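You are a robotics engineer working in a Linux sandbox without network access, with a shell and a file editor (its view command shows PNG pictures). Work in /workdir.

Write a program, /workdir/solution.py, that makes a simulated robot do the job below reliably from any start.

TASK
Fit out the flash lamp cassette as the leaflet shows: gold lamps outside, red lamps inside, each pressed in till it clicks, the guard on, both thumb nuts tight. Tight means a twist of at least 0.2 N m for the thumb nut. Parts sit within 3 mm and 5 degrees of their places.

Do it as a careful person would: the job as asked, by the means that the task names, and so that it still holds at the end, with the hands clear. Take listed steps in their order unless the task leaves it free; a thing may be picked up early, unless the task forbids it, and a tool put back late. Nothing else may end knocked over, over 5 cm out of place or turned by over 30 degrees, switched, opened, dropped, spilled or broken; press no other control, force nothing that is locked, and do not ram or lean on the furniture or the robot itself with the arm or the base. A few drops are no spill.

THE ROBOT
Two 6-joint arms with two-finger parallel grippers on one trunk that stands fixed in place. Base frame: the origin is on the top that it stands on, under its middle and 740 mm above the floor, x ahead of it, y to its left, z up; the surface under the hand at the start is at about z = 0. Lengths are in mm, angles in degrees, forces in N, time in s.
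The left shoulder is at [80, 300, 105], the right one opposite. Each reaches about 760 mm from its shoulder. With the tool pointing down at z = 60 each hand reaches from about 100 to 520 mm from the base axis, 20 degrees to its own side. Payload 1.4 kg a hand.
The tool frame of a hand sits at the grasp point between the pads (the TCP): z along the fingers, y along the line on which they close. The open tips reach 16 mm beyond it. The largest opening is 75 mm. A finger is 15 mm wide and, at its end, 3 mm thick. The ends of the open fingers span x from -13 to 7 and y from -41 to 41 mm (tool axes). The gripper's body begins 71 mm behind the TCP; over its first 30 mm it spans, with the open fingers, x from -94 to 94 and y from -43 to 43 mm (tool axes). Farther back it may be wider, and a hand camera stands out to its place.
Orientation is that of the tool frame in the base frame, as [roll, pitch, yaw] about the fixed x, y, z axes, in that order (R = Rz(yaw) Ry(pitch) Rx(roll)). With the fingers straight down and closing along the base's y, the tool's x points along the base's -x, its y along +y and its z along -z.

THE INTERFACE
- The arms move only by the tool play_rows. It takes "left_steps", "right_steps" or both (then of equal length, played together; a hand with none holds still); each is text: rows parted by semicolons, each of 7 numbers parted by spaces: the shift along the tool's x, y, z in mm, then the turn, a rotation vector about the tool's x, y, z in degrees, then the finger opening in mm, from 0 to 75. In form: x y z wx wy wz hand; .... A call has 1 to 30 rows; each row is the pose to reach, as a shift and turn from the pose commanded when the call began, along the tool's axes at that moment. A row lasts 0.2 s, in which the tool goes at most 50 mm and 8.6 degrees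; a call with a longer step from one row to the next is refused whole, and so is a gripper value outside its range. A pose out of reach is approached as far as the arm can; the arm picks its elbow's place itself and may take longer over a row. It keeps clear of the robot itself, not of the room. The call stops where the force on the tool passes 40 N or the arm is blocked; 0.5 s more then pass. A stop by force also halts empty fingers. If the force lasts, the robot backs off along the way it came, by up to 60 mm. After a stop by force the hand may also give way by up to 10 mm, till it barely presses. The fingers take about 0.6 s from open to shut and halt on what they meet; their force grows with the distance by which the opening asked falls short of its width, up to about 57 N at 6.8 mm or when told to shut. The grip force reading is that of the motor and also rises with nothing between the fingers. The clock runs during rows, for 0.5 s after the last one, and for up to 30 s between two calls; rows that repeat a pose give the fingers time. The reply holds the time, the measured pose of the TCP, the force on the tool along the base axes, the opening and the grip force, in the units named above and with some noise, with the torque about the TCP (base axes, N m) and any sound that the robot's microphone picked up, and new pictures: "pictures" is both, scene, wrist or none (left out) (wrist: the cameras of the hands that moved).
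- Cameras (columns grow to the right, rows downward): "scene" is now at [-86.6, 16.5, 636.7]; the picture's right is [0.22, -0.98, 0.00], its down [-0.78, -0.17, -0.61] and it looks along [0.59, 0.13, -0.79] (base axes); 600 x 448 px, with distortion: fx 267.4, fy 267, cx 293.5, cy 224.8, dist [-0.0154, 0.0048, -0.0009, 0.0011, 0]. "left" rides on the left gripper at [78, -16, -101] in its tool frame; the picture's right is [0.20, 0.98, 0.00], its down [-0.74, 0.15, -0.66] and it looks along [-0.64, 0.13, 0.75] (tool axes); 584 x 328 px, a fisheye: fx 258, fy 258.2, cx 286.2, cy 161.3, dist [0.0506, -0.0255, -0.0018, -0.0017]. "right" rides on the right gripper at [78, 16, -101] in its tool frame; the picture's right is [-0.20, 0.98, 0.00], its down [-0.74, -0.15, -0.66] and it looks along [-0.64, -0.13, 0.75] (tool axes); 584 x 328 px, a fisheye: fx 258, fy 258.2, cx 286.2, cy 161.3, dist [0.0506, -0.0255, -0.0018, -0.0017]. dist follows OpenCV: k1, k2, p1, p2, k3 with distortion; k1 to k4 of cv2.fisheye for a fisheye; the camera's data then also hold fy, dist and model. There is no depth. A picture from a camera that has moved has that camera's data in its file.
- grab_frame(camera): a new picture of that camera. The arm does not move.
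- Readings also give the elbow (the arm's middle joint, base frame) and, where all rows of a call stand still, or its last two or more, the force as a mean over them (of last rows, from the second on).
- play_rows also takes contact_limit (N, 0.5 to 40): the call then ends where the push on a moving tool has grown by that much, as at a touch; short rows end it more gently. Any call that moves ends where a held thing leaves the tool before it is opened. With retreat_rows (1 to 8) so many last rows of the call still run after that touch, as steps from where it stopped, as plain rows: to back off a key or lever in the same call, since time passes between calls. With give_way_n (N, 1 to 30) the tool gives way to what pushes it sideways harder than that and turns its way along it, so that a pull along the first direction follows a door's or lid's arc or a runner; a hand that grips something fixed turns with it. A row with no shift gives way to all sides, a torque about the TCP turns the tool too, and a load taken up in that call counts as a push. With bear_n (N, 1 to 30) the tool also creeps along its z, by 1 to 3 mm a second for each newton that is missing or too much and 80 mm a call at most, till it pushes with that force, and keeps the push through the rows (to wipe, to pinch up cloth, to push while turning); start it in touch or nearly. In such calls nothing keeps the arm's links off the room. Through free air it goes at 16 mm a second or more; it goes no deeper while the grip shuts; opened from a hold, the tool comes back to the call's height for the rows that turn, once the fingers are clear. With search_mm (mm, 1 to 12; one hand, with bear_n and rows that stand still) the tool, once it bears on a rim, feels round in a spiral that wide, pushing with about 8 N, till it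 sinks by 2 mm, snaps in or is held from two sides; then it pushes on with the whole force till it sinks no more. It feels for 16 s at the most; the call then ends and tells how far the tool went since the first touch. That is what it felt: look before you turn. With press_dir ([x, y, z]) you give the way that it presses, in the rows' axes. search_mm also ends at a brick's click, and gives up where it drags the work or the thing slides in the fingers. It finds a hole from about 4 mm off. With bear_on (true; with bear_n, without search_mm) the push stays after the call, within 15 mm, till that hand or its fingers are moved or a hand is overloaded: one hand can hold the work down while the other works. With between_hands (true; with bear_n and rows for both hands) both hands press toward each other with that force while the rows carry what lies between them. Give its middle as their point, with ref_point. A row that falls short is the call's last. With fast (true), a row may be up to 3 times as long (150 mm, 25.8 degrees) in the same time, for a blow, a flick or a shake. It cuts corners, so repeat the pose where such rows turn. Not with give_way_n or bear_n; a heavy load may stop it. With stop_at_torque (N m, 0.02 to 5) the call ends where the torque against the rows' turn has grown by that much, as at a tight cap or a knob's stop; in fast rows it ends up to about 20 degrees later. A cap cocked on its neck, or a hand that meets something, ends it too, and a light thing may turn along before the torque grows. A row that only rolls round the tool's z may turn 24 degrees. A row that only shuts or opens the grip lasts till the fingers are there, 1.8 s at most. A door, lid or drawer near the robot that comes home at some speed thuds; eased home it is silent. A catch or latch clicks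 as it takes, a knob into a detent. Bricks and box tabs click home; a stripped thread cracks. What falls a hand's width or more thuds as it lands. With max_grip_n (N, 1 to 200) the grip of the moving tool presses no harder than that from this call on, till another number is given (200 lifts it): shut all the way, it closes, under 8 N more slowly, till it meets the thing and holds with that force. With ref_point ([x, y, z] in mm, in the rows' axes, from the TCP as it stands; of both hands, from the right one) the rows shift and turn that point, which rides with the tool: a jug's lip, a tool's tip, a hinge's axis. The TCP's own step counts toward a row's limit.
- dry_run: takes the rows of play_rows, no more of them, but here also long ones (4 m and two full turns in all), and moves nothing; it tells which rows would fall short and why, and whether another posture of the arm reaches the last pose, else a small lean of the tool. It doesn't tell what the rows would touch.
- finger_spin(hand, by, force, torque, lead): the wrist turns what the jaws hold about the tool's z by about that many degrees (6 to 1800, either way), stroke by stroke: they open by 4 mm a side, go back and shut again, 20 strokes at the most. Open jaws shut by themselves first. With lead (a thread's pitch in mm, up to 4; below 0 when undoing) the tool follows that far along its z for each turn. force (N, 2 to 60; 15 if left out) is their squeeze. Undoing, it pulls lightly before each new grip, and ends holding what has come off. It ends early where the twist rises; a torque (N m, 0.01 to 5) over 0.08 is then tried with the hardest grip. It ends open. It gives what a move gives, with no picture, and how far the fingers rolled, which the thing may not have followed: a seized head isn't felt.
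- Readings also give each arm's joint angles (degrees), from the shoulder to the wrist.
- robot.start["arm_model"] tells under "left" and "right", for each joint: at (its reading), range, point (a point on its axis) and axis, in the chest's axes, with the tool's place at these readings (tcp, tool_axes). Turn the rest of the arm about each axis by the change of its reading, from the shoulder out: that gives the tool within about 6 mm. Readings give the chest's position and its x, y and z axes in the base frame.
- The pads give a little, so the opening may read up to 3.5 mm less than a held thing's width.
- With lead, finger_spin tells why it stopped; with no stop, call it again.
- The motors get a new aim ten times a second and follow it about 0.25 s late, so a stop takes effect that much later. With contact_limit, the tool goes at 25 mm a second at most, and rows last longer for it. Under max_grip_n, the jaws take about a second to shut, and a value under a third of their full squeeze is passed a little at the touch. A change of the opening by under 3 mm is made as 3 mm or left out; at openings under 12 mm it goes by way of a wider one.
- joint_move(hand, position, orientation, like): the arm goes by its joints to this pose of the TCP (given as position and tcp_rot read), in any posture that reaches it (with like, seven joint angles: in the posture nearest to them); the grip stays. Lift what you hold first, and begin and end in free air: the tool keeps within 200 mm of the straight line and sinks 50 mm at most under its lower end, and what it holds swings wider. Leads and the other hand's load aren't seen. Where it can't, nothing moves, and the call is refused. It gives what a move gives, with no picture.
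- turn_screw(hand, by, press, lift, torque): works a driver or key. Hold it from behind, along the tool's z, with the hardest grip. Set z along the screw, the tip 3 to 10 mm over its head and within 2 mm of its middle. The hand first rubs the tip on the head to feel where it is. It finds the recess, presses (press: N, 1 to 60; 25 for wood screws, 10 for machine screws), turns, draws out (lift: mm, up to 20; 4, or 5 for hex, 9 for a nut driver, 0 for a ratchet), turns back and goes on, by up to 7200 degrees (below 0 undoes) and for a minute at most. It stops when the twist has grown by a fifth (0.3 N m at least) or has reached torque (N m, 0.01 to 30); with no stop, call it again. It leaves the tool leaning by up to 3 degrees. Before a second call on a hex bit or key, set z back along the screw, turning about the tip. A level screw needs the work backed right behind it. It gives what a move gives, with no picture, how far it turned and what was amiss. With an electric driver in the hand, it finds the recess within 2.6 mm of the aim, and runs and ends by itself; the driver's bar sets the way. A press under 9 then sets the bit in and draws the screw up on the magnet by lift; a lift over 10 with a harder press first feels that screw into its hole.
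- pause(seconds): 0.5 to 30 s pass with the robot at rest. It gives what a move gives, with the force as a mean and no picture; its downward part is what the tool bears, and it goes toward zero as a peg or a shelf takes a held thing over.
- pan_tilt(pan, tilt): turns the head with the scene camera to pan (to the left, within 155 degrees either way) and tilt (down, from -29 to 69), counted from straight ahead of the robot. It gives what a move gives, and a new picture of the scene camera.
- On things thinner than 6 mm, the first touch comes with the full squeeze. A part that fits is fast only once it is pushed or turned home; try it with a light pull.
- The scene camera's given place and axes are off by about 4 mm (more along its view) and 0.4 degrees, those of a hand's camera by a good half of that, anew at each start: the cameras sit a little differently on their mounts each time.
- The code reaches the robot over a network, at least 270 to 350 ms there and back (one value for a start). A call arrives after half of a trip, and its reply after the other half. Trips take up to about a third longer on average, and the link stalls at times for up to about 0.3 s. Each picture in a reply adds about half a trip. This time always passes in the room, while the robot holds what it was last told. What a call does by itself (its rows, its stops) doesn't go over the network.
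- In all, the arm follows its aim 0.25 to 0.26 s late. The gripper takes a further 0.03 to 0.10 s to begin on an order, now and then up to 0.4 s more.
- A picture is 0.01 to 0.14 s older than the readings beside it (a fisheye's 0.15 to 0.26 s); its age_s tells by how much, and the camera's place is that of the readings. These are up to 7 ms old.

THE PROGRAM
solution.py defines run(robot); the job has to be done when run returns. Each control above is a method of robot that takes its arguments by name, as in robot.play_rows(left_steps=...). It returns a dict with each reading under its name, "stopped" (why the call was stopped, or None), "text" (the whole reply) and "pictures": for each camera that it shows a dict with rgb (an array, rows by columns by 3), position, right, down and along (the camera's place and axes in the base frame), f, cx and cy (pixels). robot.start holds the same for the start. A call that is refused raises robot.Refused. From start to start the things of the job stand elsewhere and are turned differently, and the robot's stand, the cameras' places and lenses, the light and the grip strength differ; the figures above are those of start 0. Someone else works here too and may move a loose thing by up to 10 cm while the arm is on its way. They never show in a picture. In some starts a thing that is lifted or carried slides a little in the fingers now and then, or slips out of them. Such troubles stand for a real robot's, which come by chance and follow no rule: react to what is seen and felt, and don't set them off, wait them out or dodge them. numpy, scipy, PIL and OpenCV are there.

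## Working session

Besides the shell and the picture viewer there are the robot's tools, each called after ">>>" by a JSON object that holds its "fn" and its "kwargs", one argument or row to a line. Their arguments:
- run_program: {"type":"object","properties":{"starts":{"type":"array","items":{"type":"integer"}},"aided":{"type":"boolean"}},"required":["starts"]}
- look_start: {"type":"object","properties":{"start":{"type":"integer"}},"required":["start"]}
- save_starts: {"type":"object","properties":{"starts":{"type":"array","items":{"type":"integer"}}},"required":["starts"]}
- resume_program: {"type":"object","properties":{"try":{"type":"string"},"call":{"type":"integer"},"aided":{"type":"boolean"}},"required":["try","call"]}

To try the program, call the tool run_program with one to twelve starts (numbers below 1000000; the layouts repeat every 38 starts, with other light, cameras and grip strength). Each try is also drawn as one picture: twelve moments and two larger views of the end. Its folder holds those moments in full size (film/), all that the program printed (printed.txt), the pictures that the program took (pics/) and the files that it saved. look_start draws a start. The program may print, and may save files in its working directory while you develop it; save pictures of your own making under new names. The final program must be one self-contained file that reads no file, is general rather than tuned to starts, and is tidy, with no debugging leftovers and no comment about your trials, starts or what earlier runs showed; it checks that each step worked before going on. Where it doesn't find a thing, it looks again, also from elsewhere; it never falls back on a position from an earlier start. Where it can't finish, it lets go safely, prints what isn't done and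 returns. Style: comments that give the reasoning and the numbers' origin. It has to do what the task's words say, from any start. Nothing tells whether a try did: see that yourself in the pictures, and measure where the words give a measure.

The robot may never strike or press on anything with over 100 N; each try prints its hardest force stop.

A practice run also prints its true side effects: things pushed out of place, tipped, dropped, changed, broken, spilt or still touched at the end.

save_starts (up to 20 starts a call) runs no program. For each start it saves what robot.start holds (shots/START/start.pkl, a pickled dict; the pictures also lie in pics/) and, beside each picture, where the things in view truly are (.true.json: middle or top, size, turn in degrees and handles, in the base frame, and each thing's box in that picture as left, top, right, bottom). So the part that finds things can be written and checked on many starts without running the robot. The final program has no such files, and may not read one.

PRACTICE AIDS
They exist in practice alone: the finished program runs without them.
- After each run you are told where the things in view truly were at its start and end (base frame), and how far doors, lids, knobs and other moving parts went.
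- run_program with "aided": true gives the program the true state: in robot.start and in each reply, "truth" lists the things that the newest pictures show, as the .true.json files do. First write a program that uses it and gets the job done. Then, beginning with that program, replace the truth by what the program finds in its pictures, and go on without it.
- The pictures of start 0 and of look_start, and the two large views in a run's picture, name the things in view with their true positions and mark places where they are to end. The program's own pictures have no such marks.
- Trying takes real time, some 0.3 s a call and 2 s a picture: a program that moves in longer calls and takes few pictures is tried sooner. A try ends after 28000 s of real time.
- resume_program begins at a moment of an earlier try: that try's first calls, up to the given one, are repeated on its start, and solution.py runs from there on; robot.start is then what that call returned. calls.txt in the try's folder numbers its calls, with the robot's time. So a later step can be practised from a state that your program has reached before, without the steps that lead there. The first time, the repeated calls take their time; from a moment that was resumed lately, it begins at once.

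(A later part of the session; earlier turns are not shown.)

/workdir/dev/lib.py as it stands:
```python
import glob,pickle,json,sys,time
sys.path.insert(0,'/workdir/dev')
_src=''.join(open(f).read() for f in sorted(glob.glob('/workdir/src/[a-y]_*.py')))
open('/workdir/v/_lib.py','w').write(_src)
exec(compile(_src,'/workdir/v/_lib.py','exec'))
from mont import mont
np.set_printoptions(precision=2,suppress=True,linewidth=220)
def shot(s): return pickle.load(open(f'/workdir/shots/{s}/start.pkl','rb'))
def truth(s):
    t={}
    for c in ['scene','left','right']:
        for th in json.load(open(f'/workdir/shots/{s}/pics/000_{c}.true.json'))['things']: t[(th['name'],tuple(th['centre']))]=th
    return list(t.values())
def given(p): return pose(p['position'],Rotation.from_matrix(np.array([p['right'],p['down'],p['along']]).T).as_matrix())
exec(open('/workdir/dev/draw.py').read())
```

```bash
cd /workdir && cat src/a_geometry.py src/d_linkage.py src/e_filter.py src/f_arm.py
```

```text
"""Fit out the flash lamp cassette: red lamps, gold lamps, guard, thumb nuts.

The arms' readings are some degrees off, while the parts have about a millimetre
of play. So every picture is matched, edge by edge, with 3-D models of the parts,
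and one Kalman filter learns from these matches both where the parts are and how
each arm errs. A part is steered home with it and its seat in the same picture.

Units: mm, degrees, N. A pose is a 4 x 4 matrix. A "read" pose is one as the
motors tell it; all others are true poses in the base frame.
"""
import itertools
from collections import namedtuple

import cv2
import numpy as np
from scipy.ndimage import map_coordinates
from scipy.spatial import ConvexHull
from scipy.spatial.transform import Rotation


class Trouble(Exception):
    """A step did not work; the text says what was seen or felt."""


# ---------------------------------------------------------------- geometry
# These helpers take single values as well as stacks of them.

X, Y, Z = np.eye(3)


def turn(vector):
    """Rotation matrix of a rotation vector in degrees."""
    vector = np.asarray(vector, float)
    flat = Rotation.from_rotvec(vector.reshape(-1, 3), degrees=True).as_matrix()
    return flat.reshape(vector.shape + (3,))


def pose(place=(0, 0, 0), rotation=np.eye(3)):
    place, rotation = np.asarray(place, float), np.asarray(rotation, float)
    out = np.zeros(np.broadcast_shapes(place.shape[:-1], rotation.shape[:-2]) + (4, 4))
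    out[..., :3, :3], out[..., :3, 3], out[..., 3, 3] = rotation, place, 1
    return out


def flat_pose(x, y, z, yaw):
    return pose([x, y, z], turn(Z * yaw))


def inverse(frame):
    return np.linalg.inv(frame)


def carry(frame, points):
    """Points (n x 3) given in a frame, seen from outside that frame."""
    return points @ np.swapaxes(frame[..., :3, :3], -1, -2) + frame[..., None, :3, 3]


def nudge(six):
    """Pose from a shift and a rotation vector."""
    six = np.asarray(six, float)
    return pose(six[..., :3], turn(six[..., 3:]))


def gap(start, end):
    """Shift and rotation vector that lead from one pose to another, in the first one's axes."""
    step = inverse(start) @ end
    vector = Rotation.from_matrix(step[..., :3, :3].reshape(-1, 3, 3)).as_rotvec(degrees=True)
    return np.concatenate([step[..., :3, 3], vector.reshape(step.shape[:-2] + (3,))], -1)


def apart(one, other):
    """The level distance between two poses."""
    return length((one - other)[..., :2, 3])


def about(point, vector):
    """The motion that turns the world by a rotation vector about a point."""
    return pose(point, turn(vector)) @ pose(-np.asarray(point, float))


def raised(frame, height):
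    return pose(np.multiply.outer(height, Z)) @ frame


def hand_pose(place, yaw, pitch=0.0, roll=0.0):
    """Fingers down and the camera looking toward `yaw`; then the tips swung that way by
    `pitch` and to the left by `roll`."""
    swing = turn(np.multiply.outer(yaw, Z)) @ turn(np.multiply.outer(roll, X)) @ turn(np.multiply.outer(pitch, -Y))
    return pose(place, swing @ np.diag([-1.0, 1, -1]))


def heading(vector):
    return np.degrees(np.arctan2(vector[..., 1], vector[..., 0]))


def length(vector):
    return np.linalg.norm(vector, axis=-1)


def unit(vector):
    return vector / (length(vector)[..., None] + 1e-9)


def ramp(value, zero, one):
    return np.clip((value - zero) / (one - zero), 0, 1)


def grid(*axes):
    return np.array(list(itertools.product(*axes)), float)


# ---------------------------------------------------------------- an arm's geometry

class Linkage:
    """One arm as robot.start["arm_model"] gives it: base turn, three parallel pitch joints,
    wrist yaw and roll. (The model's third joint is locked.)"""

    JOINTS = [0, 1, 3, 4, 5, 6]
    SQUARE = np.array([0.0, 0, 90, 0, 90, 0])    # upper arm upright, all beyond it level

    def __init__(self, start, side):
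        model, chest = start["arm_model"][side], np.array(start["chest position"], float)
        self.limits, self.at, self.points, axes = (
            np.array(model[key], float)[self.JOINTS] for key in ("range", "at", "point", "axis"))
        self.limits[2, 0] = 28      # the elbow is straight at 14 degrees and hard to steer near that
        self.points, self.axes = self.points + chest, unit(axes)
        self.tool = pose(model["tcp"] + chest, Rotation.from_matrix(np.array(model["tool_axes"]).T).as_matrix())
        # Restate the model in the square posture, where all axes lie along the base frame's.
        points, axes = self.joint_lines(self.SQUARE)
        tool = self.forward(self.SQUARE)
        self.at, self.points, self.axes = self.SQUARE, points, axes.round()
        self.tool = pose(tool[:3, 3], tool[:3, :3].round())
        self.senses = self.axes.sum(1)      # the two arms count some of their joints in opposite ways
        self.foot = points[0] * (1, 1, 0)
        self.points[:5, 1], self.points[4:, 2] = self.foot[1], points[3, 2]
        self.points[5], self.points[2, 0] = self.points[4], points[1, 0]
        self.shoulder, self.upper, self.fore, self.link = np.diff(
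            [self.foot, *self.points[1:5]], axis=0)[:, ::2]
        self.hand = (self.tool[:3, 3] - self.points[4]) @ self.tool[:3, :3]

    def _motions(self, angles):
        motions = [np.eye(4)]
        for point, axis, angle in zip(self.points, self.axes, np.moveaxis(angles - self.at, -1, 0)):
            motions.append(motions[-1] @ about(point, np.multiply.outer(angle, axis)))
        return motions

    def forward(self, angles):
        return self._motions(angles)[-1] @ self.tool

    def joint_lines(self, angles):
        motions = np.array(self._motions(angles)[:6])
        return (carry(motions, self.points[:, None])[:, 0],
                (motions[:, :3, :3] @ self.axes[..., None])[..., 0])

    def solve(self, tool):
        """Joint angles for tool poses, elbow up; not numbers where out of reach."""
        axes = tool[..., :3, :3]
        wrist = tool[..., :3, 3] - axes @ self.hand - self.foot
        out = unit(wrist * (1, 1, 0))
        fingers = axes[..., 2]
        swing = np.arcsin(np.clip((fingers * np.cross(Z, out)).sum(-1), -1, 1))
        dip = np.arctan2(-fingers[..., 2], (fingers * out).sum(-1))
        ahead = length(wrist[..., :2]) - self.link[0] * np.cos(dip) - self.shoulder[0]
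        above = wrist[..., 2] + self.link[0] * np.sin(dip) - self.shoulder[1]
        span, upper, fore = np.hypot(ahead, above), length(self.upper), length(self.fore)
        with np.errstate(invalid="ignore"):
            shoulder = np.arctan2(ahead, above) - np.arccos((upper ** 2 + span ** 2 - fore ** 2) / (2 * upper * span))
            elbow = np.arccos((span ** 2 - upper ** 2 - fore ** 2) / (2 * upper * fore))
        elbow = elbow + np.arctan2(self.fore[1], self.fore[0]) - np.pi / 2
        back = out * np.sin(dip)[..., None] + np.multiply.outer(np.cos(dip), Z)
        roll = np.arctan2((axes[..., 1] * back).sum(-1), -(axes[..., 0] * back).sum(-1))
        angles = np.stack([np.radians(heading(out)), shoulder, elbow, dip - shoulder - elbow, swing, roll], -1)
        return self.SQUARE + np.degrees(angles) * self.senses

    def room(self, angles):
        """Degrees left to the nearest joint limit."""
        return np.nan_to_num(np.minimum(angles - self.limits[:, 0], self.limits[:, 1] - angles).min(-1), nan=-99)

    def weight_torques(self, angles):
        """Rough torque of the links' weight about each joint in N m, to which the sag is proportional."""
        points, axes = self.joint_lines(angles)
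        hand = carry(self.forward(angles), np.array([[-25, 0, -80]]))[0]
        masses = [(1, 1.4, points[1:3].mean(0)), (2, 1.0, points[2:4].mean(0)),
                  (3, 0.45, points[3:5].mean(0)), (4, 0.4, points[5]), (5, 0.75, hand)]
        return sum(np.where(np.arange(6) <= joint, (np.cross(at - points, -Z) * axes).sum(1), 0) * kg * 0.0098
                   for joint, kg, at in masses)


# ---------------------------------------------------------------- the filter

class Filter:
    """Mean and covariance of all that is estimated, in blocks of numbers."""

    def __init__(self):
        self.x, self.cov = np.zeros(0), np.zeros((0, 0))

    def add(self, spread, mean=0.0):
        block = slice(len(self.x), len(self.x) + len(spread))
        self.x = np.append(self.x, np.broadcast_to(mean, len(spread)))
        self.cov = np.pad(self.cov, (0, len(spread)))
        self.loosen(block, spread)
        return block

    def loosen(self, block, spread, keep=1.0):
        """Keep a share of what is known of a block, and add new doubt."""
        self.x[block] *= keep
        self.cov[block] *= keep
        self.cov[:, block] *= keep
        self.cov[block, block] += np.diag(np.square(spread))

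    def guesses(self, count):
        """The mean, and some other likely states."""
        values, vectors = np.linalg.eigh(self.cov)
        draws = np.random.default_rng(0).normal(size=(count, len(self.x)))
        return [self.x, *(self.x + draws @ (vectors * np.sqrt(np.abs(values))) @ vectors.T)]

    @staticmethod
    def linearise(function, x):
        """A pose that depends on the state, and how a change of the state nudges it."""
        poses = function(x + 0.01 * np.eye(len(x) + 1, len(x), -1))
        return poses[0], gap(poses[0], poses[1:]).T / 0.01

    def solve(self, x, rows, misses):
        """One Gauss-Newton step from x: the state that best fits the prior and
        misses + rows @ change = 0 (unit noise), and its covariance."""
        information = rows.T @ rows
        cov = self.cov @ np.linalg.inv(np.eye(len(x)) + information @ self.cov)
        return self.x + cov @ (information @ (x - self.x) - rows.T @ misses), (cov + cov.T) / 2


class Thing:
    """A part and its estimated pose, on the table or riding on a holder (an arm or another part)."""

    def __init__(self, estimate, kind, shape=None):
        self.estimate, self.kind, self.shape = estimate, kind, shape or SHAPES[kind]
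        self.block = estimate.add(np.zeros(6))
        self.frame = self.holder = self.pivot = None

    def put(self, frame, spread, holder=None, pivot=(0, 0, 0)):
        """Set its pose, in the holder's frame if it has one, and the doubt about that pose:
        shifts along its own axes and turns about the pivot."""
        self.frame, self.holder, self.pivot = frame, holder, np.array(pivot)
        self.estimate.loosen(self.block, spread, keep=0)

    def doubt(self, spread):
        self.estimate.loosen(self.block, spread)

    def local(self, x=None):
        change = nudge((self.estimate.x if x is None else x)[..., self.block])
        return self.frame @ pose(self.pivot) @ change @ pose(-self.pivot)

    def at(self, x=None):
        return self.holder.at(x) @ self.local(x) if self.holder else self.local(x)


def visible_outline(view, thing, others, x):
    """The points of a thing's outline that the picture should show as colour edges:
    the points, their pixels, the outward directions there and the colour classes."""
    camera = view.camera(x)
    frame = inverse(camera) @ thing.at(x)
    eye = inverse(frame)[:3, 3]
    pixel = 1 / view.focal[0]
    points, outward, piece = thing.shape.outline(eye, 3 * pixel)
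    outward = outward * (length(points - eye) * pixel)[:, None]     # now about a pixel long
    colours = thing.shape.colours[piece]
    probes = np.concatenate([points - 1.5 * outward, points + 2.5 * outward])
    depth, colour = thing.shape.hit(eye, probes)
    for other in others:
        into = inverse(other.at(x)) @ thing.at(x)
        other_depth, other_colour = other.shape.hit(carry(into, eye[None])[0], carry(into, probes))
        colour, depth = np.where(other_depth < depth, other_colour, colour), np.minimum(other_depth, depth)
    (inner, outer), outer_depth = np.split(colour, 2), depth[len(points):]
    seen = (inner == colours) & (outer_depth > 0.98) & ((outer != colours) | np.isinf(outer_depth))
    spots = view.pixels(carry(frame, points))
    across = unit(view.pixels(carry(frame, points + outward)) - spots)
    # Seen at a slant, the outward direction is no longer square to the edge; make it so.
    along = unit(view.pixels(carry(frame, points + np.cross(unit(points - eye), outward))) - spots)
    across = unit(across - along * (across * along).sum(1, keepdims=True))
    if thing.kind != "finger":
        seen &= np.minimum(*(view.sample(view.usable, spots + 3 * side * across) for side in ENDS)) > 0.9
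    return points[seen], spots[seen], across[seen], colours[seen]


def edge_rows(view, thing, points, across, x):
    """Where outline points fall in the picture at state x, and how a change of the state
    moves them across their edges."""
    frame, by_state = Filter.linearise(lambda s: inverse(view.camera(s)) @ thing.at(s), x)
    spots = view.pixels(carry(frame @ nudge(0.01 * np.eye(7, 6, -1)), points))
    return spots[0], ((spots[1:] - spots[0]) * across).sum(2).T / 0.01 @ by_state


# A state that fits a picture, and the share of each thing's outline that then lies on an edge.
Fit = namedtuple("Fit", "x cov shares")


def fit_outlines(estimate, view, things, scenery, hint=None):
    """Fit the things' outlines to a picture's edges; `scenery` may hide them. A `hint` is the first
    thing's pose in the camera's axes as a search found it; the fit then starts from there."""
    x = estimate.x.copy()
    for _ in range(0 if hint is None else 3):
        frame, by_state = estimate.linearise(lambda s: inverse(view.camera(s)) @ things[0].at(s), x)
        doubt = np.array([2, 2, 8, 3, 3, 2])    # a search tells x, y and yaw better than the rest
        x = estimate.solve(x, by_state / doubt[:, None], gap(hint, frame) / doubt)[0]
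    shares, cov = {}, estimate.cov
    for most in (10, 6, 3, 2) if hint is None else (14, 10, 10, 6, 3, 2):
        pairs = []
        for thing in things:
            others = [other for other in dict.fromkeys(things + scenery) if other is not thing and other.kind != "finger"]
            points, spots, across, colours = visible_outline(view, thing, others, x)
            rows = edge_rows(view, thing, points, across, x)[1]
            doubt = np.sqrt(np.maximum((rows @ estimate.cov * rows).sum(1), 0))
            distance, found = view.edges(spots, across, colours, np.minimum(2 + 2.5 * doubt, most))
            shares[thing] = (found & (np.abs(distance) < 1.2)).sum() / max(len(found), 12)
            targets = spots + across * distance[:, None]
            pairs.append((thing, *(values[found] for values in (points, across, targets, colours))))
            thing.seen = (spots, across, colours, distance, found, points, shares[thing])  # DEV
        for _ in range(2):
            tables = []
            for thing, points, across, targets, colours in pairs:
                spots, rows = edge_rows(view, thing, points, across, x)
                misses = ((spots - targets) * across).sum(1)
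                # Neighbouring points err alike: a thing's points count as 30 good to 0.5 pixels.
                # Far ones count less, as they may belong to some other edge.
                weight = 1 / (0.5 * np.sqrt(max(len(points) / 30, 1) * (1 + (3 * misses / most) ** 2)))
                table = np.column_stack([rows, misses]) * weight[:, None]
                # Blur and gloss swell or shrink all edges of one colour by some 0.4 pixels: discount that.
                for alike in (weight * (colours == colour) for colour in set(colours)):
                    common = (1 - 1 / np.sqrt(1 + 0.4 ** 2 * alike @ alike)) / (alike @ alike)
                    table -= common * np.outer(alike, alike @ table)
                tables.append(table)
            table = np.concatenate(tables)
            x, cov = estimate.solve(x, table[:, :-1], table[:, -1])
    return Fit(x, cov, shares)


# ---------------------------------------------------------------- an arm

# The hand cameras' usual places in the tool's axes: shift and rotation vector.
MOUNTS = {"left": (78.27, -16.11, -100.57, -34.34, -27.97, 74.70),
          "right": (78.04, 16.29, -100.92, -29.51, -36.26, 96.82)}
SLACK = np.array([0.6, 0.6, 0.6, 0.15, 0.15, 0.15])     # what the error model leaves unexplained


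class ArmErrors:
    """Where an arm's tool and camera truly are, given its readings."""

    def __init__(self, start, side, estimate):
        self.side, self.estimate, self.linkage = side, estimate, Linkage(start, side)
        self.offsets = estimate.add([3, 3, 3, 4, 3, 3])
        self.sag = estimate.add([0, 0.04, 0.05, 0.3, 0.3, 0], [0, 0.05, 0.05, 0.45, 0.45, 0])   # degrees per N m
        self.lash = estimate.add([0.06], -0.1)      # the base joint's link trails its motor
        self.stand = estimate.add([8, 4, 3, 0.6, 0.8, 0])
        self.mount = estimate.add([2, 2, 2, 0.25, 0.25, 0.25])
        self.slack = estimate.add(SLACK)
        self.fingers = [Thing(estimate, "finger", FINGERS[end]) for end in ENDS]
        self.angles, self.table = None, TABLE_RGB

    def note(self, reply, command=None):
        """Take a reply's readings. The command tells which way the base joint is being drawn."""
        self.read = pose(reply[self.side + "_position"],
                         Rotation.from_euler("xyz", reply[self.side + "_tcp_rot"], degrees=True).as_matrix())
        self.width = reply[self.side + "_gripper_width"]
        angles = self.linkage.solve(self.read)
        lag = 0 if command is None else self.linkage.solve(command)[0] - angles[0]
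        self.pull = np.clip(np.nan_to_num(lag) / 0.15, -1, 1)
        if self.angles is not None:
            keep = np.exp(-length(angles - self.angles) / 60)
            self.estimate.loosen(self.slack, SLACK * np.sqrt(1 - keep ** 2), keep)
        self.angles, self.torques = angles, self.linkage.weight_torques(angles)
        for end, finger in zip(ENDS, self.fingers):
            finger.put(pose(Y * end * self.width / 2), np.zeros(6), self)

    def _stand(self, x):
        return pose(self.linkage.foot) @ nudge(x[..., self.stand]) @ pose(-self.linkage.foot)

    def _joint_errors(self, x, torques):
        return x[..., self.offsets] + x[..., self.sag] * torques + x[..., self.lash] * self.pull * np.eye(6)[0]

    def at(self, x=None, angles=None):
        """The tool's true pose now, or roughly what it would be at other joint readings."""
        x = self.estimate.x if x is None else x
        angles = self.angles if angles is None else angles
        tool = self.linkage.forward(angles + self._joint_errors(x, self.torques))
        return self._stand(x) @ tool @ nudge(x[..., self.slack])

    def camera(self, x):
        return self.at(x) @ nudge(MOUNTS[self.side]) @ nudge(x[..., self.mount])

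    def view(self, picture):
        x = self.estimate.x
        into_camera = inverse(self.camera(x))
        view = View(picture, self.camera, x, [(f.shape, into_camera @ f.at()) for f in self.fingers], self.table)
        self.table = view.table
        self.estimate.loosen(self.slack, SLACK / 4)
        return view
```

```bash
cd /workdir && cat src/b_shapes.py src/c_vision.py; cat dev/b.sh dev/devtools.py
```

```text
# ---------------------------------------------------------------- the parts' shapes
# Sizes were measured from the hand cameras' pictures. In every part's own frame
# x runs along the lamps and z is up; z = 0 is its underside, for a lamp its axis.

SLOT_PITCH = 38.0
SEAT_Z = 24.0           # axis of a lamp that has clicked in
BAR_TOP = 40.0          # the blue end bars, on which the guard lies
STUD_X, STUD_TOP = 125.0, 54.0
LAMP_HALF, CAP_X, CAP_HALF_WIDTH, CAP_HALF_HEIGHT, TUBE_RADIUS = 108.0, 88.0, 8.0, 9.0, 5.5
STRIP_TOP, HANDLE_HALF, HANDLE_TOP = 4.0, 7.0, 20.0
NUT_RADIUS, NUT_TOP, COLLAR_TOP = 13.4, 18.0, 7.0
TIP = 16.0              # the fingers reach this far beyond the TCP
ENDS = (-1, 1)


def box(xs, ys, zs, round_off=0.0):
    """Corners of a box, or points on one with rounded edges."""
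    if not round_off:
        return grid(xs, ys, zs)
    core = grid(*[(min(span) + round_off, max(span) - round_off) for span in (xs, ys, zs)])
    ball = grid(*[(-1, 0, 1)] * 3)
    return (core[:, None] + round_off * unit(ball)).reshape(-1, 3)


def drum(radius, zs, x=0.0, sides=20):
    angles = np.linspace(0, 2 * np.pi, sides, endpoint=False)
    return np.array([(x + radius * np.cos(a), radius * np.sin(a), z) for a in angles for z in zs])


class Shape:
    """Convex pieces as (colour class, points). The outlines of the sharp ones are sought in
    the pictures; the rough ones only hide other pieces or lie behind them."""

    def __init__(self, sharp, rough=()):
        self.colours = np.array([colour for colour, _ in (*sharp, *rough)])
        self.pieces = [points for _, points in (*sharp, *rough)]
        planes, edges = [], []
        for number, points in enumerate(self.pieces):
            hull = ConvexHull(points)
            planes.append(np.unique(hull.equations.round(5), axis=0))
            for face, neighbours in enumerate(hull.neighbors if number < len(sharp) else ()):
                for other in neighbours[neighbours > face]:
                    normals = hull.equations[[face, other], :3]
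                    if normals[0] @ normals[1] < 0.9999:
                        ends = np.intersect1d(hull.simplices[face], hull.simplices[other])
                        edges.append([*points[ends], *normals, [number] * 3])
        self.first_plane = np.cumsum([0] + [len(p) for p in planes[:-1]])
        self.planes = np.concatenate(planes)
        self.edges = np.array(edges).reshape(-1, 5, 3)

    def outline(self, eye, spacing):
        """Points on the pieces' outlines as seen from the eye, `spacing` radians apart,
        with the outward direction and the piece's number at each."""
        start, end, one, two, piece = self.edges.transpose(1, 0, 2)
        on_rim = ((eye - start) * one).sum(1) * ((eye - start) * two).sum(1) < 0
        sight = (start + end) / 2 - eye
        seen_length = on_rim * length(np.cross(end - start, sight)) / length(sight) ** 2
        marks = np.cumsum(seen_length)
        steps = np.arange(spacing / 2, marks[-1], spacing)
        edge = np.searchsorted(marks, steps)
        along = (start - end)[edge]
        points = end[edge] + along * ((marks[edge] - steps) / seen_length[edge])[:, None]
        outward = unit(np.cross(along, points - eye))
        outward *= np.sign((outward * (one + two)[edge]).sum(1))[:, None]
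        return points, outward, piece[edge, 0].astype(int)

    def hit(self, eye, points):
        """What the rays from the eye through the points meet first: how far on
        (1 is at the point, inf is nothing) and its colour class."""
        slope = (points - eye).astype(np.float32) @ self.planes[:, :3].T.astype(np.float32)
        slope[np.abs(slope) < 1e-6] = 1e-6
        cross = -(self.planes @ np.append(eye, 1)).astype(np.float32) / slope
        enter = np.maximum.reduceat(np.where(slope < 0, cross, 0), self.first_plane, axis=1)
        leave = np.minimum.reduceat(np.where(slope > 0, cross, np.inf), self.first_plane, axis=1)
        depth = np.where(leave > enter, enter, np.inf)
        return depth.min(1), self.colours[depth.argmin(1)]


def cassette_shape():
    section = [(8.7, 15.0), (10.9, 15.0), (8.7, 22.0), (9.5, 24.8), (11.7, 28.3)]    # a flared brass leaf
    sharp, rough = [], [box((-135, 135), (-103, 103), (0, 9))]
    for end in ENDS:
        bar = box((115.4 * end, 134.6 * end), (-103.8, 103.8), (0, BAR_TOP - 0.2), 2.3)
        bar[bar[:, 2] < 9.2, 2] = 9.2       # below this lies the grey base
        sharp.append(("blue", bar))
        rough.append(drum(3, (BAR_TOP, STUD_TOP), STUD_X * end, 8))
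        rough.append(box((-115, 115), (102 * end, 104 * end), (0, 30)))
        for y in SLOT_PITCH * np.arange(-2, 3):
            rough.append(box((86 * end, 114 * end), (y - 12, y + 12), (0, 15)))
            rough.append(box((109 * end, 114 * end), (y - 11, y + 11), (0, 26)))
            for side in ENDS:
                leaf = [(x * end, y + out * side, z) for x in (90.2, 106.2) for out, z in section]
                sharp.append(("gold", np.array(leaf)))
    return Shape(sharp, [("pale", points) for points in rough])


def lamp_shape(colour):
    tube = drum(TUBE_RADIUS, (-CAP_X, CAP_X), sides=16)[:, ::-1]
    # Of a ceramic cap only the lit top stands out, up to the middle of its rounded edges.
    top = np.concatenate([box((CAP_X, LAMP_HALF), (-7.2, 7.2), [CAP_HALF_HEIGHT]),
                          box((CAP_X + 2, LAMP_HALF - 2), (-7.8, 7.8), [CAP_HALF_HEIGHT - 0.9])])
    caps = [box((CAP_X * end, LAMP_HALF * end), (-CAP_HALF_WIDTH, CAP_HALF_WIDTH),
                (-CAP_HALF_HEIGHT, CAP_HALF_HEIGHT - 1)) for end in ENDS]
    return Shape([(colour, tube)] + [("cream", top * (end, 1, 1)) for end in ENDS], [("pale", cap) for cap in caps])


def guard_shape():
    sharp = [("dark", box((-HANDLE_HALF, HANDLE_HALF), (-98, 98), (STRIP_TOP, HANDLE_TOP), 2.3))]
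    rough = [("pale", box((-115, 115), (y - 1, y + 1), (1, 3))) for y in SLOT_PITCH * np.arange(-2.5, 3)]
    for end in ENDS:
        # Only a strip's top looks pale: its polished sides mirror the table.
        sharp.append(("pale", box((115 * end, 135.2 * end), (-98, 98), (STRIP_TOP - 0.1, STRIP_TOP))))
        rough.append(("table", box((115.2 * end, 134.8 * end), (-97.8, 97.8), (0, STRIP_TOP - 0.2))))
        sharp.append(("hole", drum(3.9, (STRIP_TOP, STRIP_TOP + 0.1), STUD_X * end, 12)))
        rough.append(("pale", box((60 * end - 1, 60 * end + 1), (-96, 96), (3, 5))))
    return Shape(sharp, rough)


def nut_shape():
    chamfer = 1.5
    head = np.concatenate([drum(NUT_RADIUS, (COLLAR_TOP + chamfer, NUT_TOP - chamfer), sides=36),
                           drum(NUT_RADIUS - chamfer, (COLLAR_TOP, NUT_TOP), sides=36)])
    return Shape([("dark", head)], [("gold", drum(6, (0, COLLAR_TOP), sides=10))])


def finger_shape(side):
    """One finger, in the tool's axes, with its inner face at y = 0. Its tip is exact, to
    find the camera's place by; the rest, and the gripper's body, only mask the picture."""
    def slab(*levels):
        return np.concatenate([grid((back, front), (inner * side, outer * side), [z])
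                               for z, back, front, inner, outer in levels])
    return Shape([("dark", slab((15.5, -4.5, 6, 0, 2.75), (-8.5, -25.75, 5.5, 0, 7.5)))],
                 [("dark", slab((-8.5, -26, 6, 0, 8), (-30, -46, 6, 1.4, 17))),
                  ("dark", slab((-30, -46, 6, 1.4, 17), (-50, -62, 7, 2.8, 29), (-75, -94, 7, 4.5, 30))),
                  ("dark", slab((-69, -94, 8, -60, 30), (-110, -94, 8, -60, 30)))])


SHAPES = {"cassette": cassette_shape(), "red": lamp_shape("red"), "gold": lamp_shape("gold"),
          "guard": guard_shape(), "nut": nut_shape()}
FINGERS = {side: finger_shape(side) for side in ENDS}


# ---------------------------------------------------------------- pictures

TABLE_RGB = np.array([80.0, 100.0, 89.0])   # the green top in a camera without a cast


class View:
    """One picture: its lens, its colour classes and, as a function of the filter's
    state, the camera's pose. `masks` are (shape, pose in the camera's axes) of the hand."""

    def __init__(self, picture, camera, state, masks=(), table=TABLE_RGB):
        self.camera, self.masks = camera, masks
        self.rgb = picture["rgb"].astype(np.float32)
        self.focal = np.array([picture["f"], picture["fy"]])
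        self.middle = np.array([picture["cx"], picture["cy"]])
        self.dist, self.fisheye = picture["dist"], picture["model"] == "fisheye"
        self.usable = self._usable_pixels()
        self.table = self._table_colour(camera(state), table)
        self.classes = self._classes(cv2.GaussianBlur(self.rgb, (0, 0), 0.6) * TABLE_RGB / self.table)

    def pixels(self, points):
        """Picture positions of points given in the camera's axes (OpenCV's two lens models)."""
        side, depth, k = points[..., :2], points[..., 2], self.dist
        if self.fisheye:
            angle = np.arctan2(length(side), depth)
            a2 = np.minimum(angle, 1.4) ** 2
            spot = unit(side) * (angle * (1 + a2 * (k[0] + a2 * (k[1] + a2 * (k[2] + a2 * k[3])))))[..., None]
        else:
            spot = np.clip(side / np.maximum(depth, 1)[..., None], -2, 2)
            r2 = (spot ** 2).sum(-1, keepdims=True)
            skew = np.array([k[3], k[2]])
            spot = spot * (1 + r2 * (k[0] + r2 * (k[1] + r2 * k[4])) + 2 * (spot @ skew)[..., None]) + r2 * skew
        return spot * self.focal + self.middle

    @staticmethod
    def sample(image, pixels):
        return map_coordinates(image, [pixels[..., 1], pixels[..., 0]], order=1)

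    def _usable_pixels(self):
        """All but the rim, the fisheye's black corners and what the hand covers."""
        rows, columns = np.indices(self.rgb.shape[:2])
        usable = np.zeros(rows.shape, np.float32)
        usable[3:-3, 3:-3] = 1
        if self.fisheye:
            usable[np.hypot(columns - self.middle[0], rows - self.middle[1]) > 280] = 0
        for shape, frame in self.masks:
            for points in shape.pieces:
                # Straight edges bend in a fisheye, so their middles are projected too.
                middles = ((points[:, None] + points) / 2).reshape(-1, 3)
                outline = cv2.convexHull(self.pixels(carry(frame, middles)).round().astype(np.int32))
                cv2.fillConvexPoly(usable, outline, 0)
        return usable

    def _table_colour(self, camera, otherwise):
        """Cast and exposure differ, so the greenish pixels that fall on the table set the white."""
        spots = self.pixels(carry(inverse(camera), grid(range(100, 620, 12), range(-450, 560, 12), [0])))
        spots = spots[self.sample(self.usable, spots) > 0.5].astype(int)
        colours = cv2.blur(self.rgb, (5, 5))[spots[:, 1], spots[:, 0]] + 1
        red, green, blue = np.log(colours).T
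        excess = green - (red + blue) / 2       # 0.16 on the table under any cast, near 0 on grey
        on_table = (excess > 0.11) & (excess < 0.3) & (np.abs(red - blue) < 0.6) & (colours[:, 1] > 50)
        return np.median(colours[on_table], axis=0) if on_table.sum() > 100 else otherwise

    @staticmethod
    def _classes(rgb):
        """How well each pixel fits each colour class, from 0 to 1. The limits lie between the
        parts' colours: log(G/R), log(G/B) is (0.2, 0.1) on the table, (-1.5, -0.1) on a red
        lamp, (-0.3, 1.2) on brass or a gold lamp, (0.6, -0.6) on a bar and about 0 on grey."""
        red, green, blue = np.moveaxis(np.log(rgb + 8), -1, 0)
        level = rgb.mean(-1) / TABLE_RGB.mean()
        out = {"blue": ramp(blue - red, 0.35, 0.8) * ramp(blue - green, 0.05, 0.3),
               "gold": ramp(green - blue, 0.2, 0.6) * ramp(red - green, 0.9, 0.6) * ramp(red - blue, 0.1, 0.4),
               "red": ramp(red - green, 0.1, 0.6) * ramp(green - blue, 0.6, 0.3)}
        plain = 1 - np.maximum.reduce(list(out.values()))
        out["table"] = plain * ramp(green - red, 0.07, 0.15) * ramp(level, 0.4, 0.55) * ramp(level, 1.8, 1.5)
        # Darkness goes on beyond 1, so that a black part still stands out from its shadow.
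        out["dark"] = plain * np.maximum(2 * np.log(0.85 / (level + 0.01)), 0) * (1 - out["table"])
        out["pale"] = plain * ramp(level, 0.6, 0.9) * (1 - out["table"])
        out["hole"] = 1 - out["pale"]
        # A cap's top is brighter than all round it but the reflector, and 0.11 yellower than that.
        out["cream"] = plain * np.maximum(6 * (np.minimum(red, green) - blue) + 1.5 * np.log(level + 0.01), 0)
        return out

    def edges(self, spots, outward, colours, reach):
        """Seek where each spot's colour class ends, within its reach in pixels along its outward
        direction. Gives the distances and which of them were found."""
        most = np.ceil(reach.max(initial=1))
        steps = np.arange(-most - 1.5, most + 1.6, 0.5)
        lines = spots[:, None] + outward[:, None] * steps[:, None]
        profile = np.zeros(lines.shape[:2])
        for colour in set(colours):
            profile[colours == colour] = self.sample(self.classes[colour], lines[colours == colour])
        away = np.abs(steps[3:-3]) / reach[:, None]
        drop = (profile[:, :-6] - profile[:, 6:]) * (away <= 1)
        best = (drop - 0.2 * away).argmax(1)
        distance = steps[3:-3][best]
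        # To a fraction of a pixel, the edge is where the colour is half way between its sides.
        across = np.arange(-2, 2.1, 0.5)
        for _ in range(2):
            lines = spots[:, None] + outward[:, None] * (distance[:, None] + across)[..., None]
            rgb = np.stack([self.sample(self.rgb[..., c], lines) for c in range(3)], -1)
            rgb -= rgb[:, -1:]
            inner = np.clip((rgb * rgb[:, :1]).sum(2) / ((rgb[:, :1] ** 2).sum(2) + 1e-6), 0, 1)
            distance = distance + np.clip(0.25 * (inner[:, 1:] + inner[:, :-1]).sum(1) - 2, -1, 1)
        return distance, drop[np.arange(len(best)), best] > 0.4

    def plan_view(self, camera, xs, ys, z, colour):
        """A colour class laid on a level plane: 1 for it, -1 against it, 0 where unseen."""
        points = np.stack(np.broadcast_arrays(xs[:, None], ys[None], float(z)), -1)
        spots = self.pixels(carry(inverse(camera), points)).astype(np.float32)
        evidence = ((2 * np.minimum(self.classes[colour], 1) - 1) * self.usable).astype(np.float32)
        return cv2.remap(evidence, spots[..., 0], spots[..., 1], cv2.INTER_LINEAR)


def mirrored(xs, ys):
    return np.unique(np.concatenate([grid(xs, ys) * signs for signs in grid(ENDS, ENDS)]), axis=0)


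def circle(radius, count):
    return drum(radius, [0], sides=count)[:, :2]


def lamp_pattern(colour):
    return [(0.35, colour, 1, mirrored(range(6, 84, 12), [0])),
            (0.30, "pale", 5, mirrored((93, 98, 103), [0])),
            (0.20, "table", 0, mirrored(range(10, 80, 20), [14])),
            (0.15, "table", 0, mirrored([124], (0, 6)))]


# What a part looks like from above: (weight, colour class, height, spots). A weight below
# zero wants the class absent. The weights of a pattern add up to 1, a perfect score.
PATTERNS = {
    "red": lamp_pattern("red"),
    "gold": lamp_pattern("gold"),
    "cassette": [(0.30, "blue", 38, mirrored((119, 131), range(10, 80, 15))),
                 (0.20, "blue", 38, mirrored((119, 125, 131), (90, 99))),
                 (-0.15, "blue", 38, mirrored((119, 125, 131), (112, 120))),
                 (-0.15, "blue", 42, mirrored((108, 142), range(10, 100, 20))),
                 (-0.20, "table", 20, mirrored(range(10, 80, 20), range(10, 100, 20)))],
    "guard": [(0.30, "dark", 15, mirrored([0], range(6, 95, 11))),
              (0.35, "pale", 1, mirrored((119, 131), range(10, 95, 14))),
              (0.20, "table", 1, mirrored((32, 85, 105), (0, 38, 76))),
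              (0.15, "table", 1, np.concatenate([mirrored([143], range(10, 95, 28)), mirrored((0, 125), [112])]))],
    "nut": [(0.5, "dark", 14, np.concatenate([circle(5, 4), circle(10, 8)])),
            (0.5, "table", 14, circle(24, 16))],
    # The leaflet's frame is at the middle of its foot, with y toward the robot.
    "leaflet": [(0.35, "table", 0, grid(range(-200, 201, 25), [14])),
                (0.20, "table", 0, grid((-230, 230), (0, -20))),
                (-0.25, "table", 12, grid(range(-200, 201, 25), [-6])),
                (-0.20, "table", 40, grid((-195, 195), (-21, -30)))],
}


def search(view, camera, kind, level, low, high, count=1, step=3.0):
    """The best matches of a part's pattern between two corners, its frame at height `level`,
    as (score, pose), best first."""
    pattern = PATTERNS[kind]
    radius = max(length(spots).max() for *_, spots in pattern)
    rim = int(radius / step) + 1
    xs, ys = (np.arange(low[i] - rim * step, high[i] + rim * step, step) for i in (0, 1))
    layers = [view.plan_view(camera, xs, ys, level + z, colour) * (weight / len(spots))
              for weight, colour, z, spots in pattern]
    rows, columns = len(xs) - 2 * rim, len(ys) - 2 * rim
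    best, best_yaw = np.full((rows, columns), -1, np.float32), np.zeros((rows, columns))
    for yaw in [0] if kind == "nut" else np.arange(0, 180, 2.0):
        score = np.zeros_like(best)
        for layer, (*_, spots) in zip(layers, pattern):
            for i, j in (spots @ turn(Z * yaw)[:2, :2].T / step).round().astype(int) + rim:
                score += layer[i:i + rows, j:j + columns]
        best_yaw[score > best] = yaw
        best = np.maximum(best, score)
    found = []
    for _ in range(count):
        i, j = np.unravel_index(best.argmax(), best.shape)
        found.append((float(best[i, j]), flat_pose(xs[i + rim], ys[j + rim], level, best_yaw[i, j])))
        # Strike out the weaker matches of the same part: those centred on its outline.
        spots = grid(xs[rim:rim + rows], ys[rim:rim + columns], [level])
        near = np.abs(carry(inverse(found[-1][1]), spots)[:, :2]) < (max(radius, 24), 20)
        best[near.all(1).reshape(best.shape)] = -1
    return found
# dev build: bash dev/b.sh [RUN to replay]
cd /workdir; (cat src/[a-y]_*.py dev/devtools.py; echo "REPLAY='$(ls -d /workdir/runs/${1:-001}* | head -1)/rec.pkl'") > solution.py


import pickle, time, os
np.set_printoptions(precision=1, suppress=True, linewidth=220)
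_LOG = open('log.txt', 'w', buffering=1); _N = [0]
NAMES = {'red': 'quartz lamp', 'gold': 'quartz lamp', 'guard': 'lamp guard', 'nut': 'thumb nut', 'cassette': 'lamp cassette'}
def log(*a): print(*a, file=_LOG)
def trace(arm, n, options):
    s = arm.side; T = arm.at(); reply = arm.reply
    opts = {k: v for k, v in options.items() if not k.endswith('_steps') and k != 'press_dir'}
    log('  [%6.1f] %s %2d' % (reply['time'], s[0], n), T[:3, 3], 'F', np.array(reply.get(s + '_mean force', reply[s + '_force'])), 'w %.1f g %.0f tw %.2f' % (arm.width, reply[s + '_grasp_force'], arm.twist()), opts or '', (reply['stopped'] or '')[:90], reply.get('heard') or '', reply['text'].partition('as far as the arm can:')[2].split('\n')[0][:110])
def logplan(part, plan):
    g = np.where((part.grips == plan.grip).all((1, 2)))[0][0]
    log('PLAN', part.kind, plan.arm.side, 'home' if plan.home else 'RELAY', 'cost %.1f' % plan.cost, {k: float(getattr(part, k)[g]) for k in ('_pitch', '_roll', '_back') if hasattr(part, k)}, plan.source[:2, 3], '->', plan.target[:2, 3], plan.sweep)
def true_things(reply, name):
    T = reply.get('truth')
    T = T['things'] if isinstance(T, dict) and 'things' in T else T
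    if isinstance(T, dict): T = [t for v in T.values() for t in (v['things'] if isinstance(v, dict) else v)]
    return [t for t in (T or []) if t['name'] == name]
def keep(job, arm, view, things, tag=''):
    im = cv2.resize((255 * (view.rgb[:, :, ::-1] / 255) ** .75).astype(np.uint8), None, fx=2, fy=2, interpolation=cv2.INTER_CUBIC)
    for t in things:
        if not hasattr(t, 'seen'): continue
        spots, across, colours, distance, found, _, share = t.seen
        for s, d, f in zip(spots, distance, found):
            cv2.circle(im, tuple((((s + .5) * 2 - .5) * 16).round().astype(int)), 14, (0, 255, 0) if f and abs(d) < 1.2 else (0, 0, 255), -1, cv2.LINE_AA, 4)
    text = '%03d %s ' % (_N[0], tag) + ' '.join('%s %.2f/%d' % (t.kind[:4], t.seen[-1], len(t.seen[0])) for t in things if hasattr(t, 'seen'))
    cv2.putText(im, text, (5, im.shape[0] - 10), 0, .8, (0, 255, 255), 2)
    cv2.imwrite('k%03d.jpg' % _N[0], im, [cv2.IMWRITE_JPEG_QUALITY, 80]); _N[0] += 1
    errs = []
    C = true_things(arm.reply, 'lamp cassette') or true_things(job.robot.start, 'lamp cassette')
    for t in things:
        L = true_things(arm.reply, NAMES.get(t.kind))
        if L:
            mid = carry(t.at(), np.array([[0, 0, {'cassette': 27, 'guard': 10, 'nut': 9}.get(t.kind, 0)]]))[0]
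            u = min(L, key=lambda u: length(np.array(u['centre']) - mid)); c = np.array(u['centre'])
            if t.kind == 'cassette' or not t.holder: errs.append('%s %s/%d/%d err %s' % (t.kind[:4], c.astype(int), u['yaw'], u['tilt'], mid - c) if len(things) == 1 else '')
            else:
                ce = job.cassette.at(); ct = job.cassette.alike(flat_pose(*C[0]['centre'][:2], 0, C[0]['yaw'])); a, b = carry(inverse(ce), mid[None])[0], carry(inverse(ct), c[None])[0]
                errs.append('%s in cass %s tilt %d err %s' % (t.kind[:4], b, u['tilt'], a - b))
    log('  pic', text, '|', ' '.join(errs))
    for t in things:
        if hasattr(t, 'seen'): del t.seen
def mark(view, piece, scenery): fit_outlines(piece.estimate, view, [piece], scenery)
_OPS = open('ops.pkl', 'wb'); _DEPTH = [0]; _THINGS = []
def _enc(v):
    if isinstance(v, Thing): return ('thing', v.block.start)
    if isinstance(v, ArmErrors): return ('arm', v.side)
    if isinstance(v, list): return [_enc(u) for u in v]
    if isinstance(v, dict) and 'time' in v: return ('reply', v['time'])
    return None if isinstance(v, (Job, Filter)) else v
def note_op(name, *a, **k): pickle.dump((name, [_enc(v) for v in a], k), _OPS); _OPS.flush()
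def _wrap(cls, name):
    f = getattr(cls, name)
    def g(*a, **k):
        if not _DEPTH[0]: note_op(cls.__name__ + '.' + name, *a, **k)
        _DEPTH[0] += 1
        try: return f(*a, **k)
        finally: _DEPTH[0] -= 1
    setattr(cls, name, g)
for _c, _n in ((Job, '__init__'), (ArmErrors, 'note'), (Filter, 'loosen'), (Thing, 'put'), (Thing, 'doubt'), (Job, 'see'), (Job, 'find')):
    if _n == '__init__':
        _init = Job.__init__
        def _quiet(s, r): _DEPTH[0] += 1; _init(s, r); _DEPTH[0] -= 1
        Job.__init__ = _quiet
    else: _wrap(_c, _n)
class Rec:
    """Records all replies; after resume_program it first replays those of the try named in REPLAY."""
    def __init__(s, robot):
        s.r, s.Refused, s.start, s.old = robot, robot.Refused, robot.start, []
        s.out = open('rec.pkl', 'wb')
        if robot.start['time'] > 0.5:
            f = open(REPLAY, 'rb'); s.start = pickle.load(f)[1]
            while True:
                try: rec = pickle.load(f)
                except EOFError: break
                if rec[1].get('time', 0) > robot.start['time'] + .05: break
                s.old.append(rec)
            log('replaying', len(s.old))
        pickle.dump(('start', s.start), s.out)
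    def __getattr__(s, name):
        def call(**k):
            if s.old:
                n, reply = s.old.pop(0)[:2]
                if n != name: log('REPLAY MISMATCH', n, name)
                if not s.old: log('--- live from here')
            else: reply = getattr(s.r, name)(**k)
            pickle.dump((name, dict(reply), k), s.out); s.out.flush(); return reply
        return call
```

```bash
cd /workdir; ls runs; cat dev/fake2.py
```

```text
003_start0
004_start14
004_start30
004_start48
004_start6
005_start2
006_start2
007_start2
008_start2
009_start2
010_start2
011_start2
012_start2
013_start2
014_start2
015_start2
016_start2
017_start0
017_start2
018_start2
018_start40
019_start0
019_start2
020_start0
020_start1
020_start3
020_start4
020_start5
020_start6
# kinematic stand-in with stubbed vision: checks logic, reach and clearances on all layouts
import os; os.chdir('/workdir/v')
exec(open('/workdir/dev/lib.py').read()); exec(open('/workdir/dev/devtools.py').read())
R=Rotation
class Fake:
    class Refused(Exception): pass
    def __init__(s,n):
        s.start=shot(n); s.st=dict(s.start); s.st['stopped']=None; s.st['text']='every row is in reach'; s.n=0; s.turned=0; s.pics=0; s.worst=(99,); s.room=(99,)
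    def play_rows(s,pictures='none',**k):
        s.st['stopped']=None; s.st['heard']='snap' if k.get('left_steps',k.get('right_steps')).count(';')==2 else None; s.pics+=pictures!='none'
        for side in ('left','right'):
            if side+'_steps' in k:
                rows=np.array([[float(v) for v in r.split()] for r in k[side+'_steps'].split(';')]); assert len(rows)<=30 and np.isfinite(rows).all()
                P=nudge(np.r_[np.zeros((1,6)),rows[:,:6]]); d=gap(P[:-1],P[1:]); m=3 if k.get('fast') else 1
                assert length(d[:,:3]).max()<=50*m and length(d[:,3:]).max()<=8.6*m,(d,k)
                T=pose(s.st[side+'_position'],R.from_euler('xyz',s.st[side+'_tcp_rot'],degrees=True).as_matrix())@P
                arm=s.job.arms[side=='right']; room=arm.linkage.room(arm.linkage.solve(T[1:])).min(); s.room=min(s.room,(round(room),s.st['time']))
                cl=s.job.bench.clearance(carry(T,arm.body)).min(); s.worst=min(s.worst,(round(cl),round(s.st['time'])))
                if 'stop_at_torque' in k:
                    s.turned+=length(d[:,3:]).sum()
                    if s.turned>2200: s.st['stopped']='torque'; T=T[:3]
                T=T[-1]; s.st[side+'_position']=list(T[:3,3]); s.st[side+'_tcp_rot']=list(R.from_matrix(T[:3,:3]).as_euler('xyz',degrees=True))
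                s.st[side+'_gripper_width']=rows[-1,6] or s.part.width
                s.st[side+'_torque']=[0,0,.5 if s.turned>2200 else .05]
                s.st['time']+=len(rows)*.2+.9
        s.n+=1; return dict(s.st)
    def __getattr__(s,n): return lambda **k: dict(s.st)
EXTRA={10:[(110,430)],21:[(110,430)],28:[(110,430)]}
for n in map(int,sys.argv[1:]) if sys.argv[1:] else range(38):
    f=Fake(n); job=f.job=Job(f); B=job.bench; T=truth(n); t0=time.time(); W=[]
    p=f.start['pictures']['scene']; C=given(p); B.chart(View(p,lambda x:C,None),C); k=0
    pts=np.dstack([B.LOW+B.CELL*np.moveaxis(np.indices(B.bare.shape),0,-1),np.full(B.bare.shape,10)]); B.bare[:]=(pts[...,0]>110)&(pts[...,0]<600)
    for t in T:
        if t['name']=='lamp cassette': B.cassette.put(flat_pose(*t['centre'][:2],0,t['yaw']),np.zeros(6))
        if t['name']=='leaflet': B.leaflet=flat_pose(*t['centre'][:2],0,t['yaw']+180)@pose([0,96,0])
        kind={'quartz lamp':'lamp','lamp guard':'guard','thumb nut':'nut'}.get(t['name'])
        if kind=='lamp': kind=['red','gold'][k%2]; k+=1
        if kind: W.append(Sighting(kind,1,flat_pose(*t['centre'][:2],SORTS[kind].level,t['yaw'])))
    for e in EXTRA.get(n,[]): W.append(Sighting('nut',1,flat_pose(*e,0,0)))
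    def stock(p): B.loose=list(W)
    job.take_stock=stock; job.see=lambda arm,things,**k:things; job.find=lambda *a,**k:True
    g,l=job.grip,job.lay_down
    def grip(part,plan):
        W.remove(min(W,key=lambda w:apart(w.frame,plan.source))) if 0 else W.pop(int(np.argmin([apart(w.frame,plan.source) for w in W]))); return g(part,plan)
    def lay(part,arm,tool): l(part,arm,tool); W.append(Sighting(part.kind,1,part.at()))
    job.grip,job.lay_down=grip,lay
    try:
        job.prepare()
        for part in job.parts: f.part=part; f.turned=0; job.fit(part)
        job.make_way(); res='ok'
    except Trouble as e: res=str(e)
    print(n,res,'calls',f.n,'time %.0f'%f.st['time'],'pics',f.pics,'clear',f.worst,'room',f.room,'cpu %.0f'%(time.time()-t0),flush=True)
```

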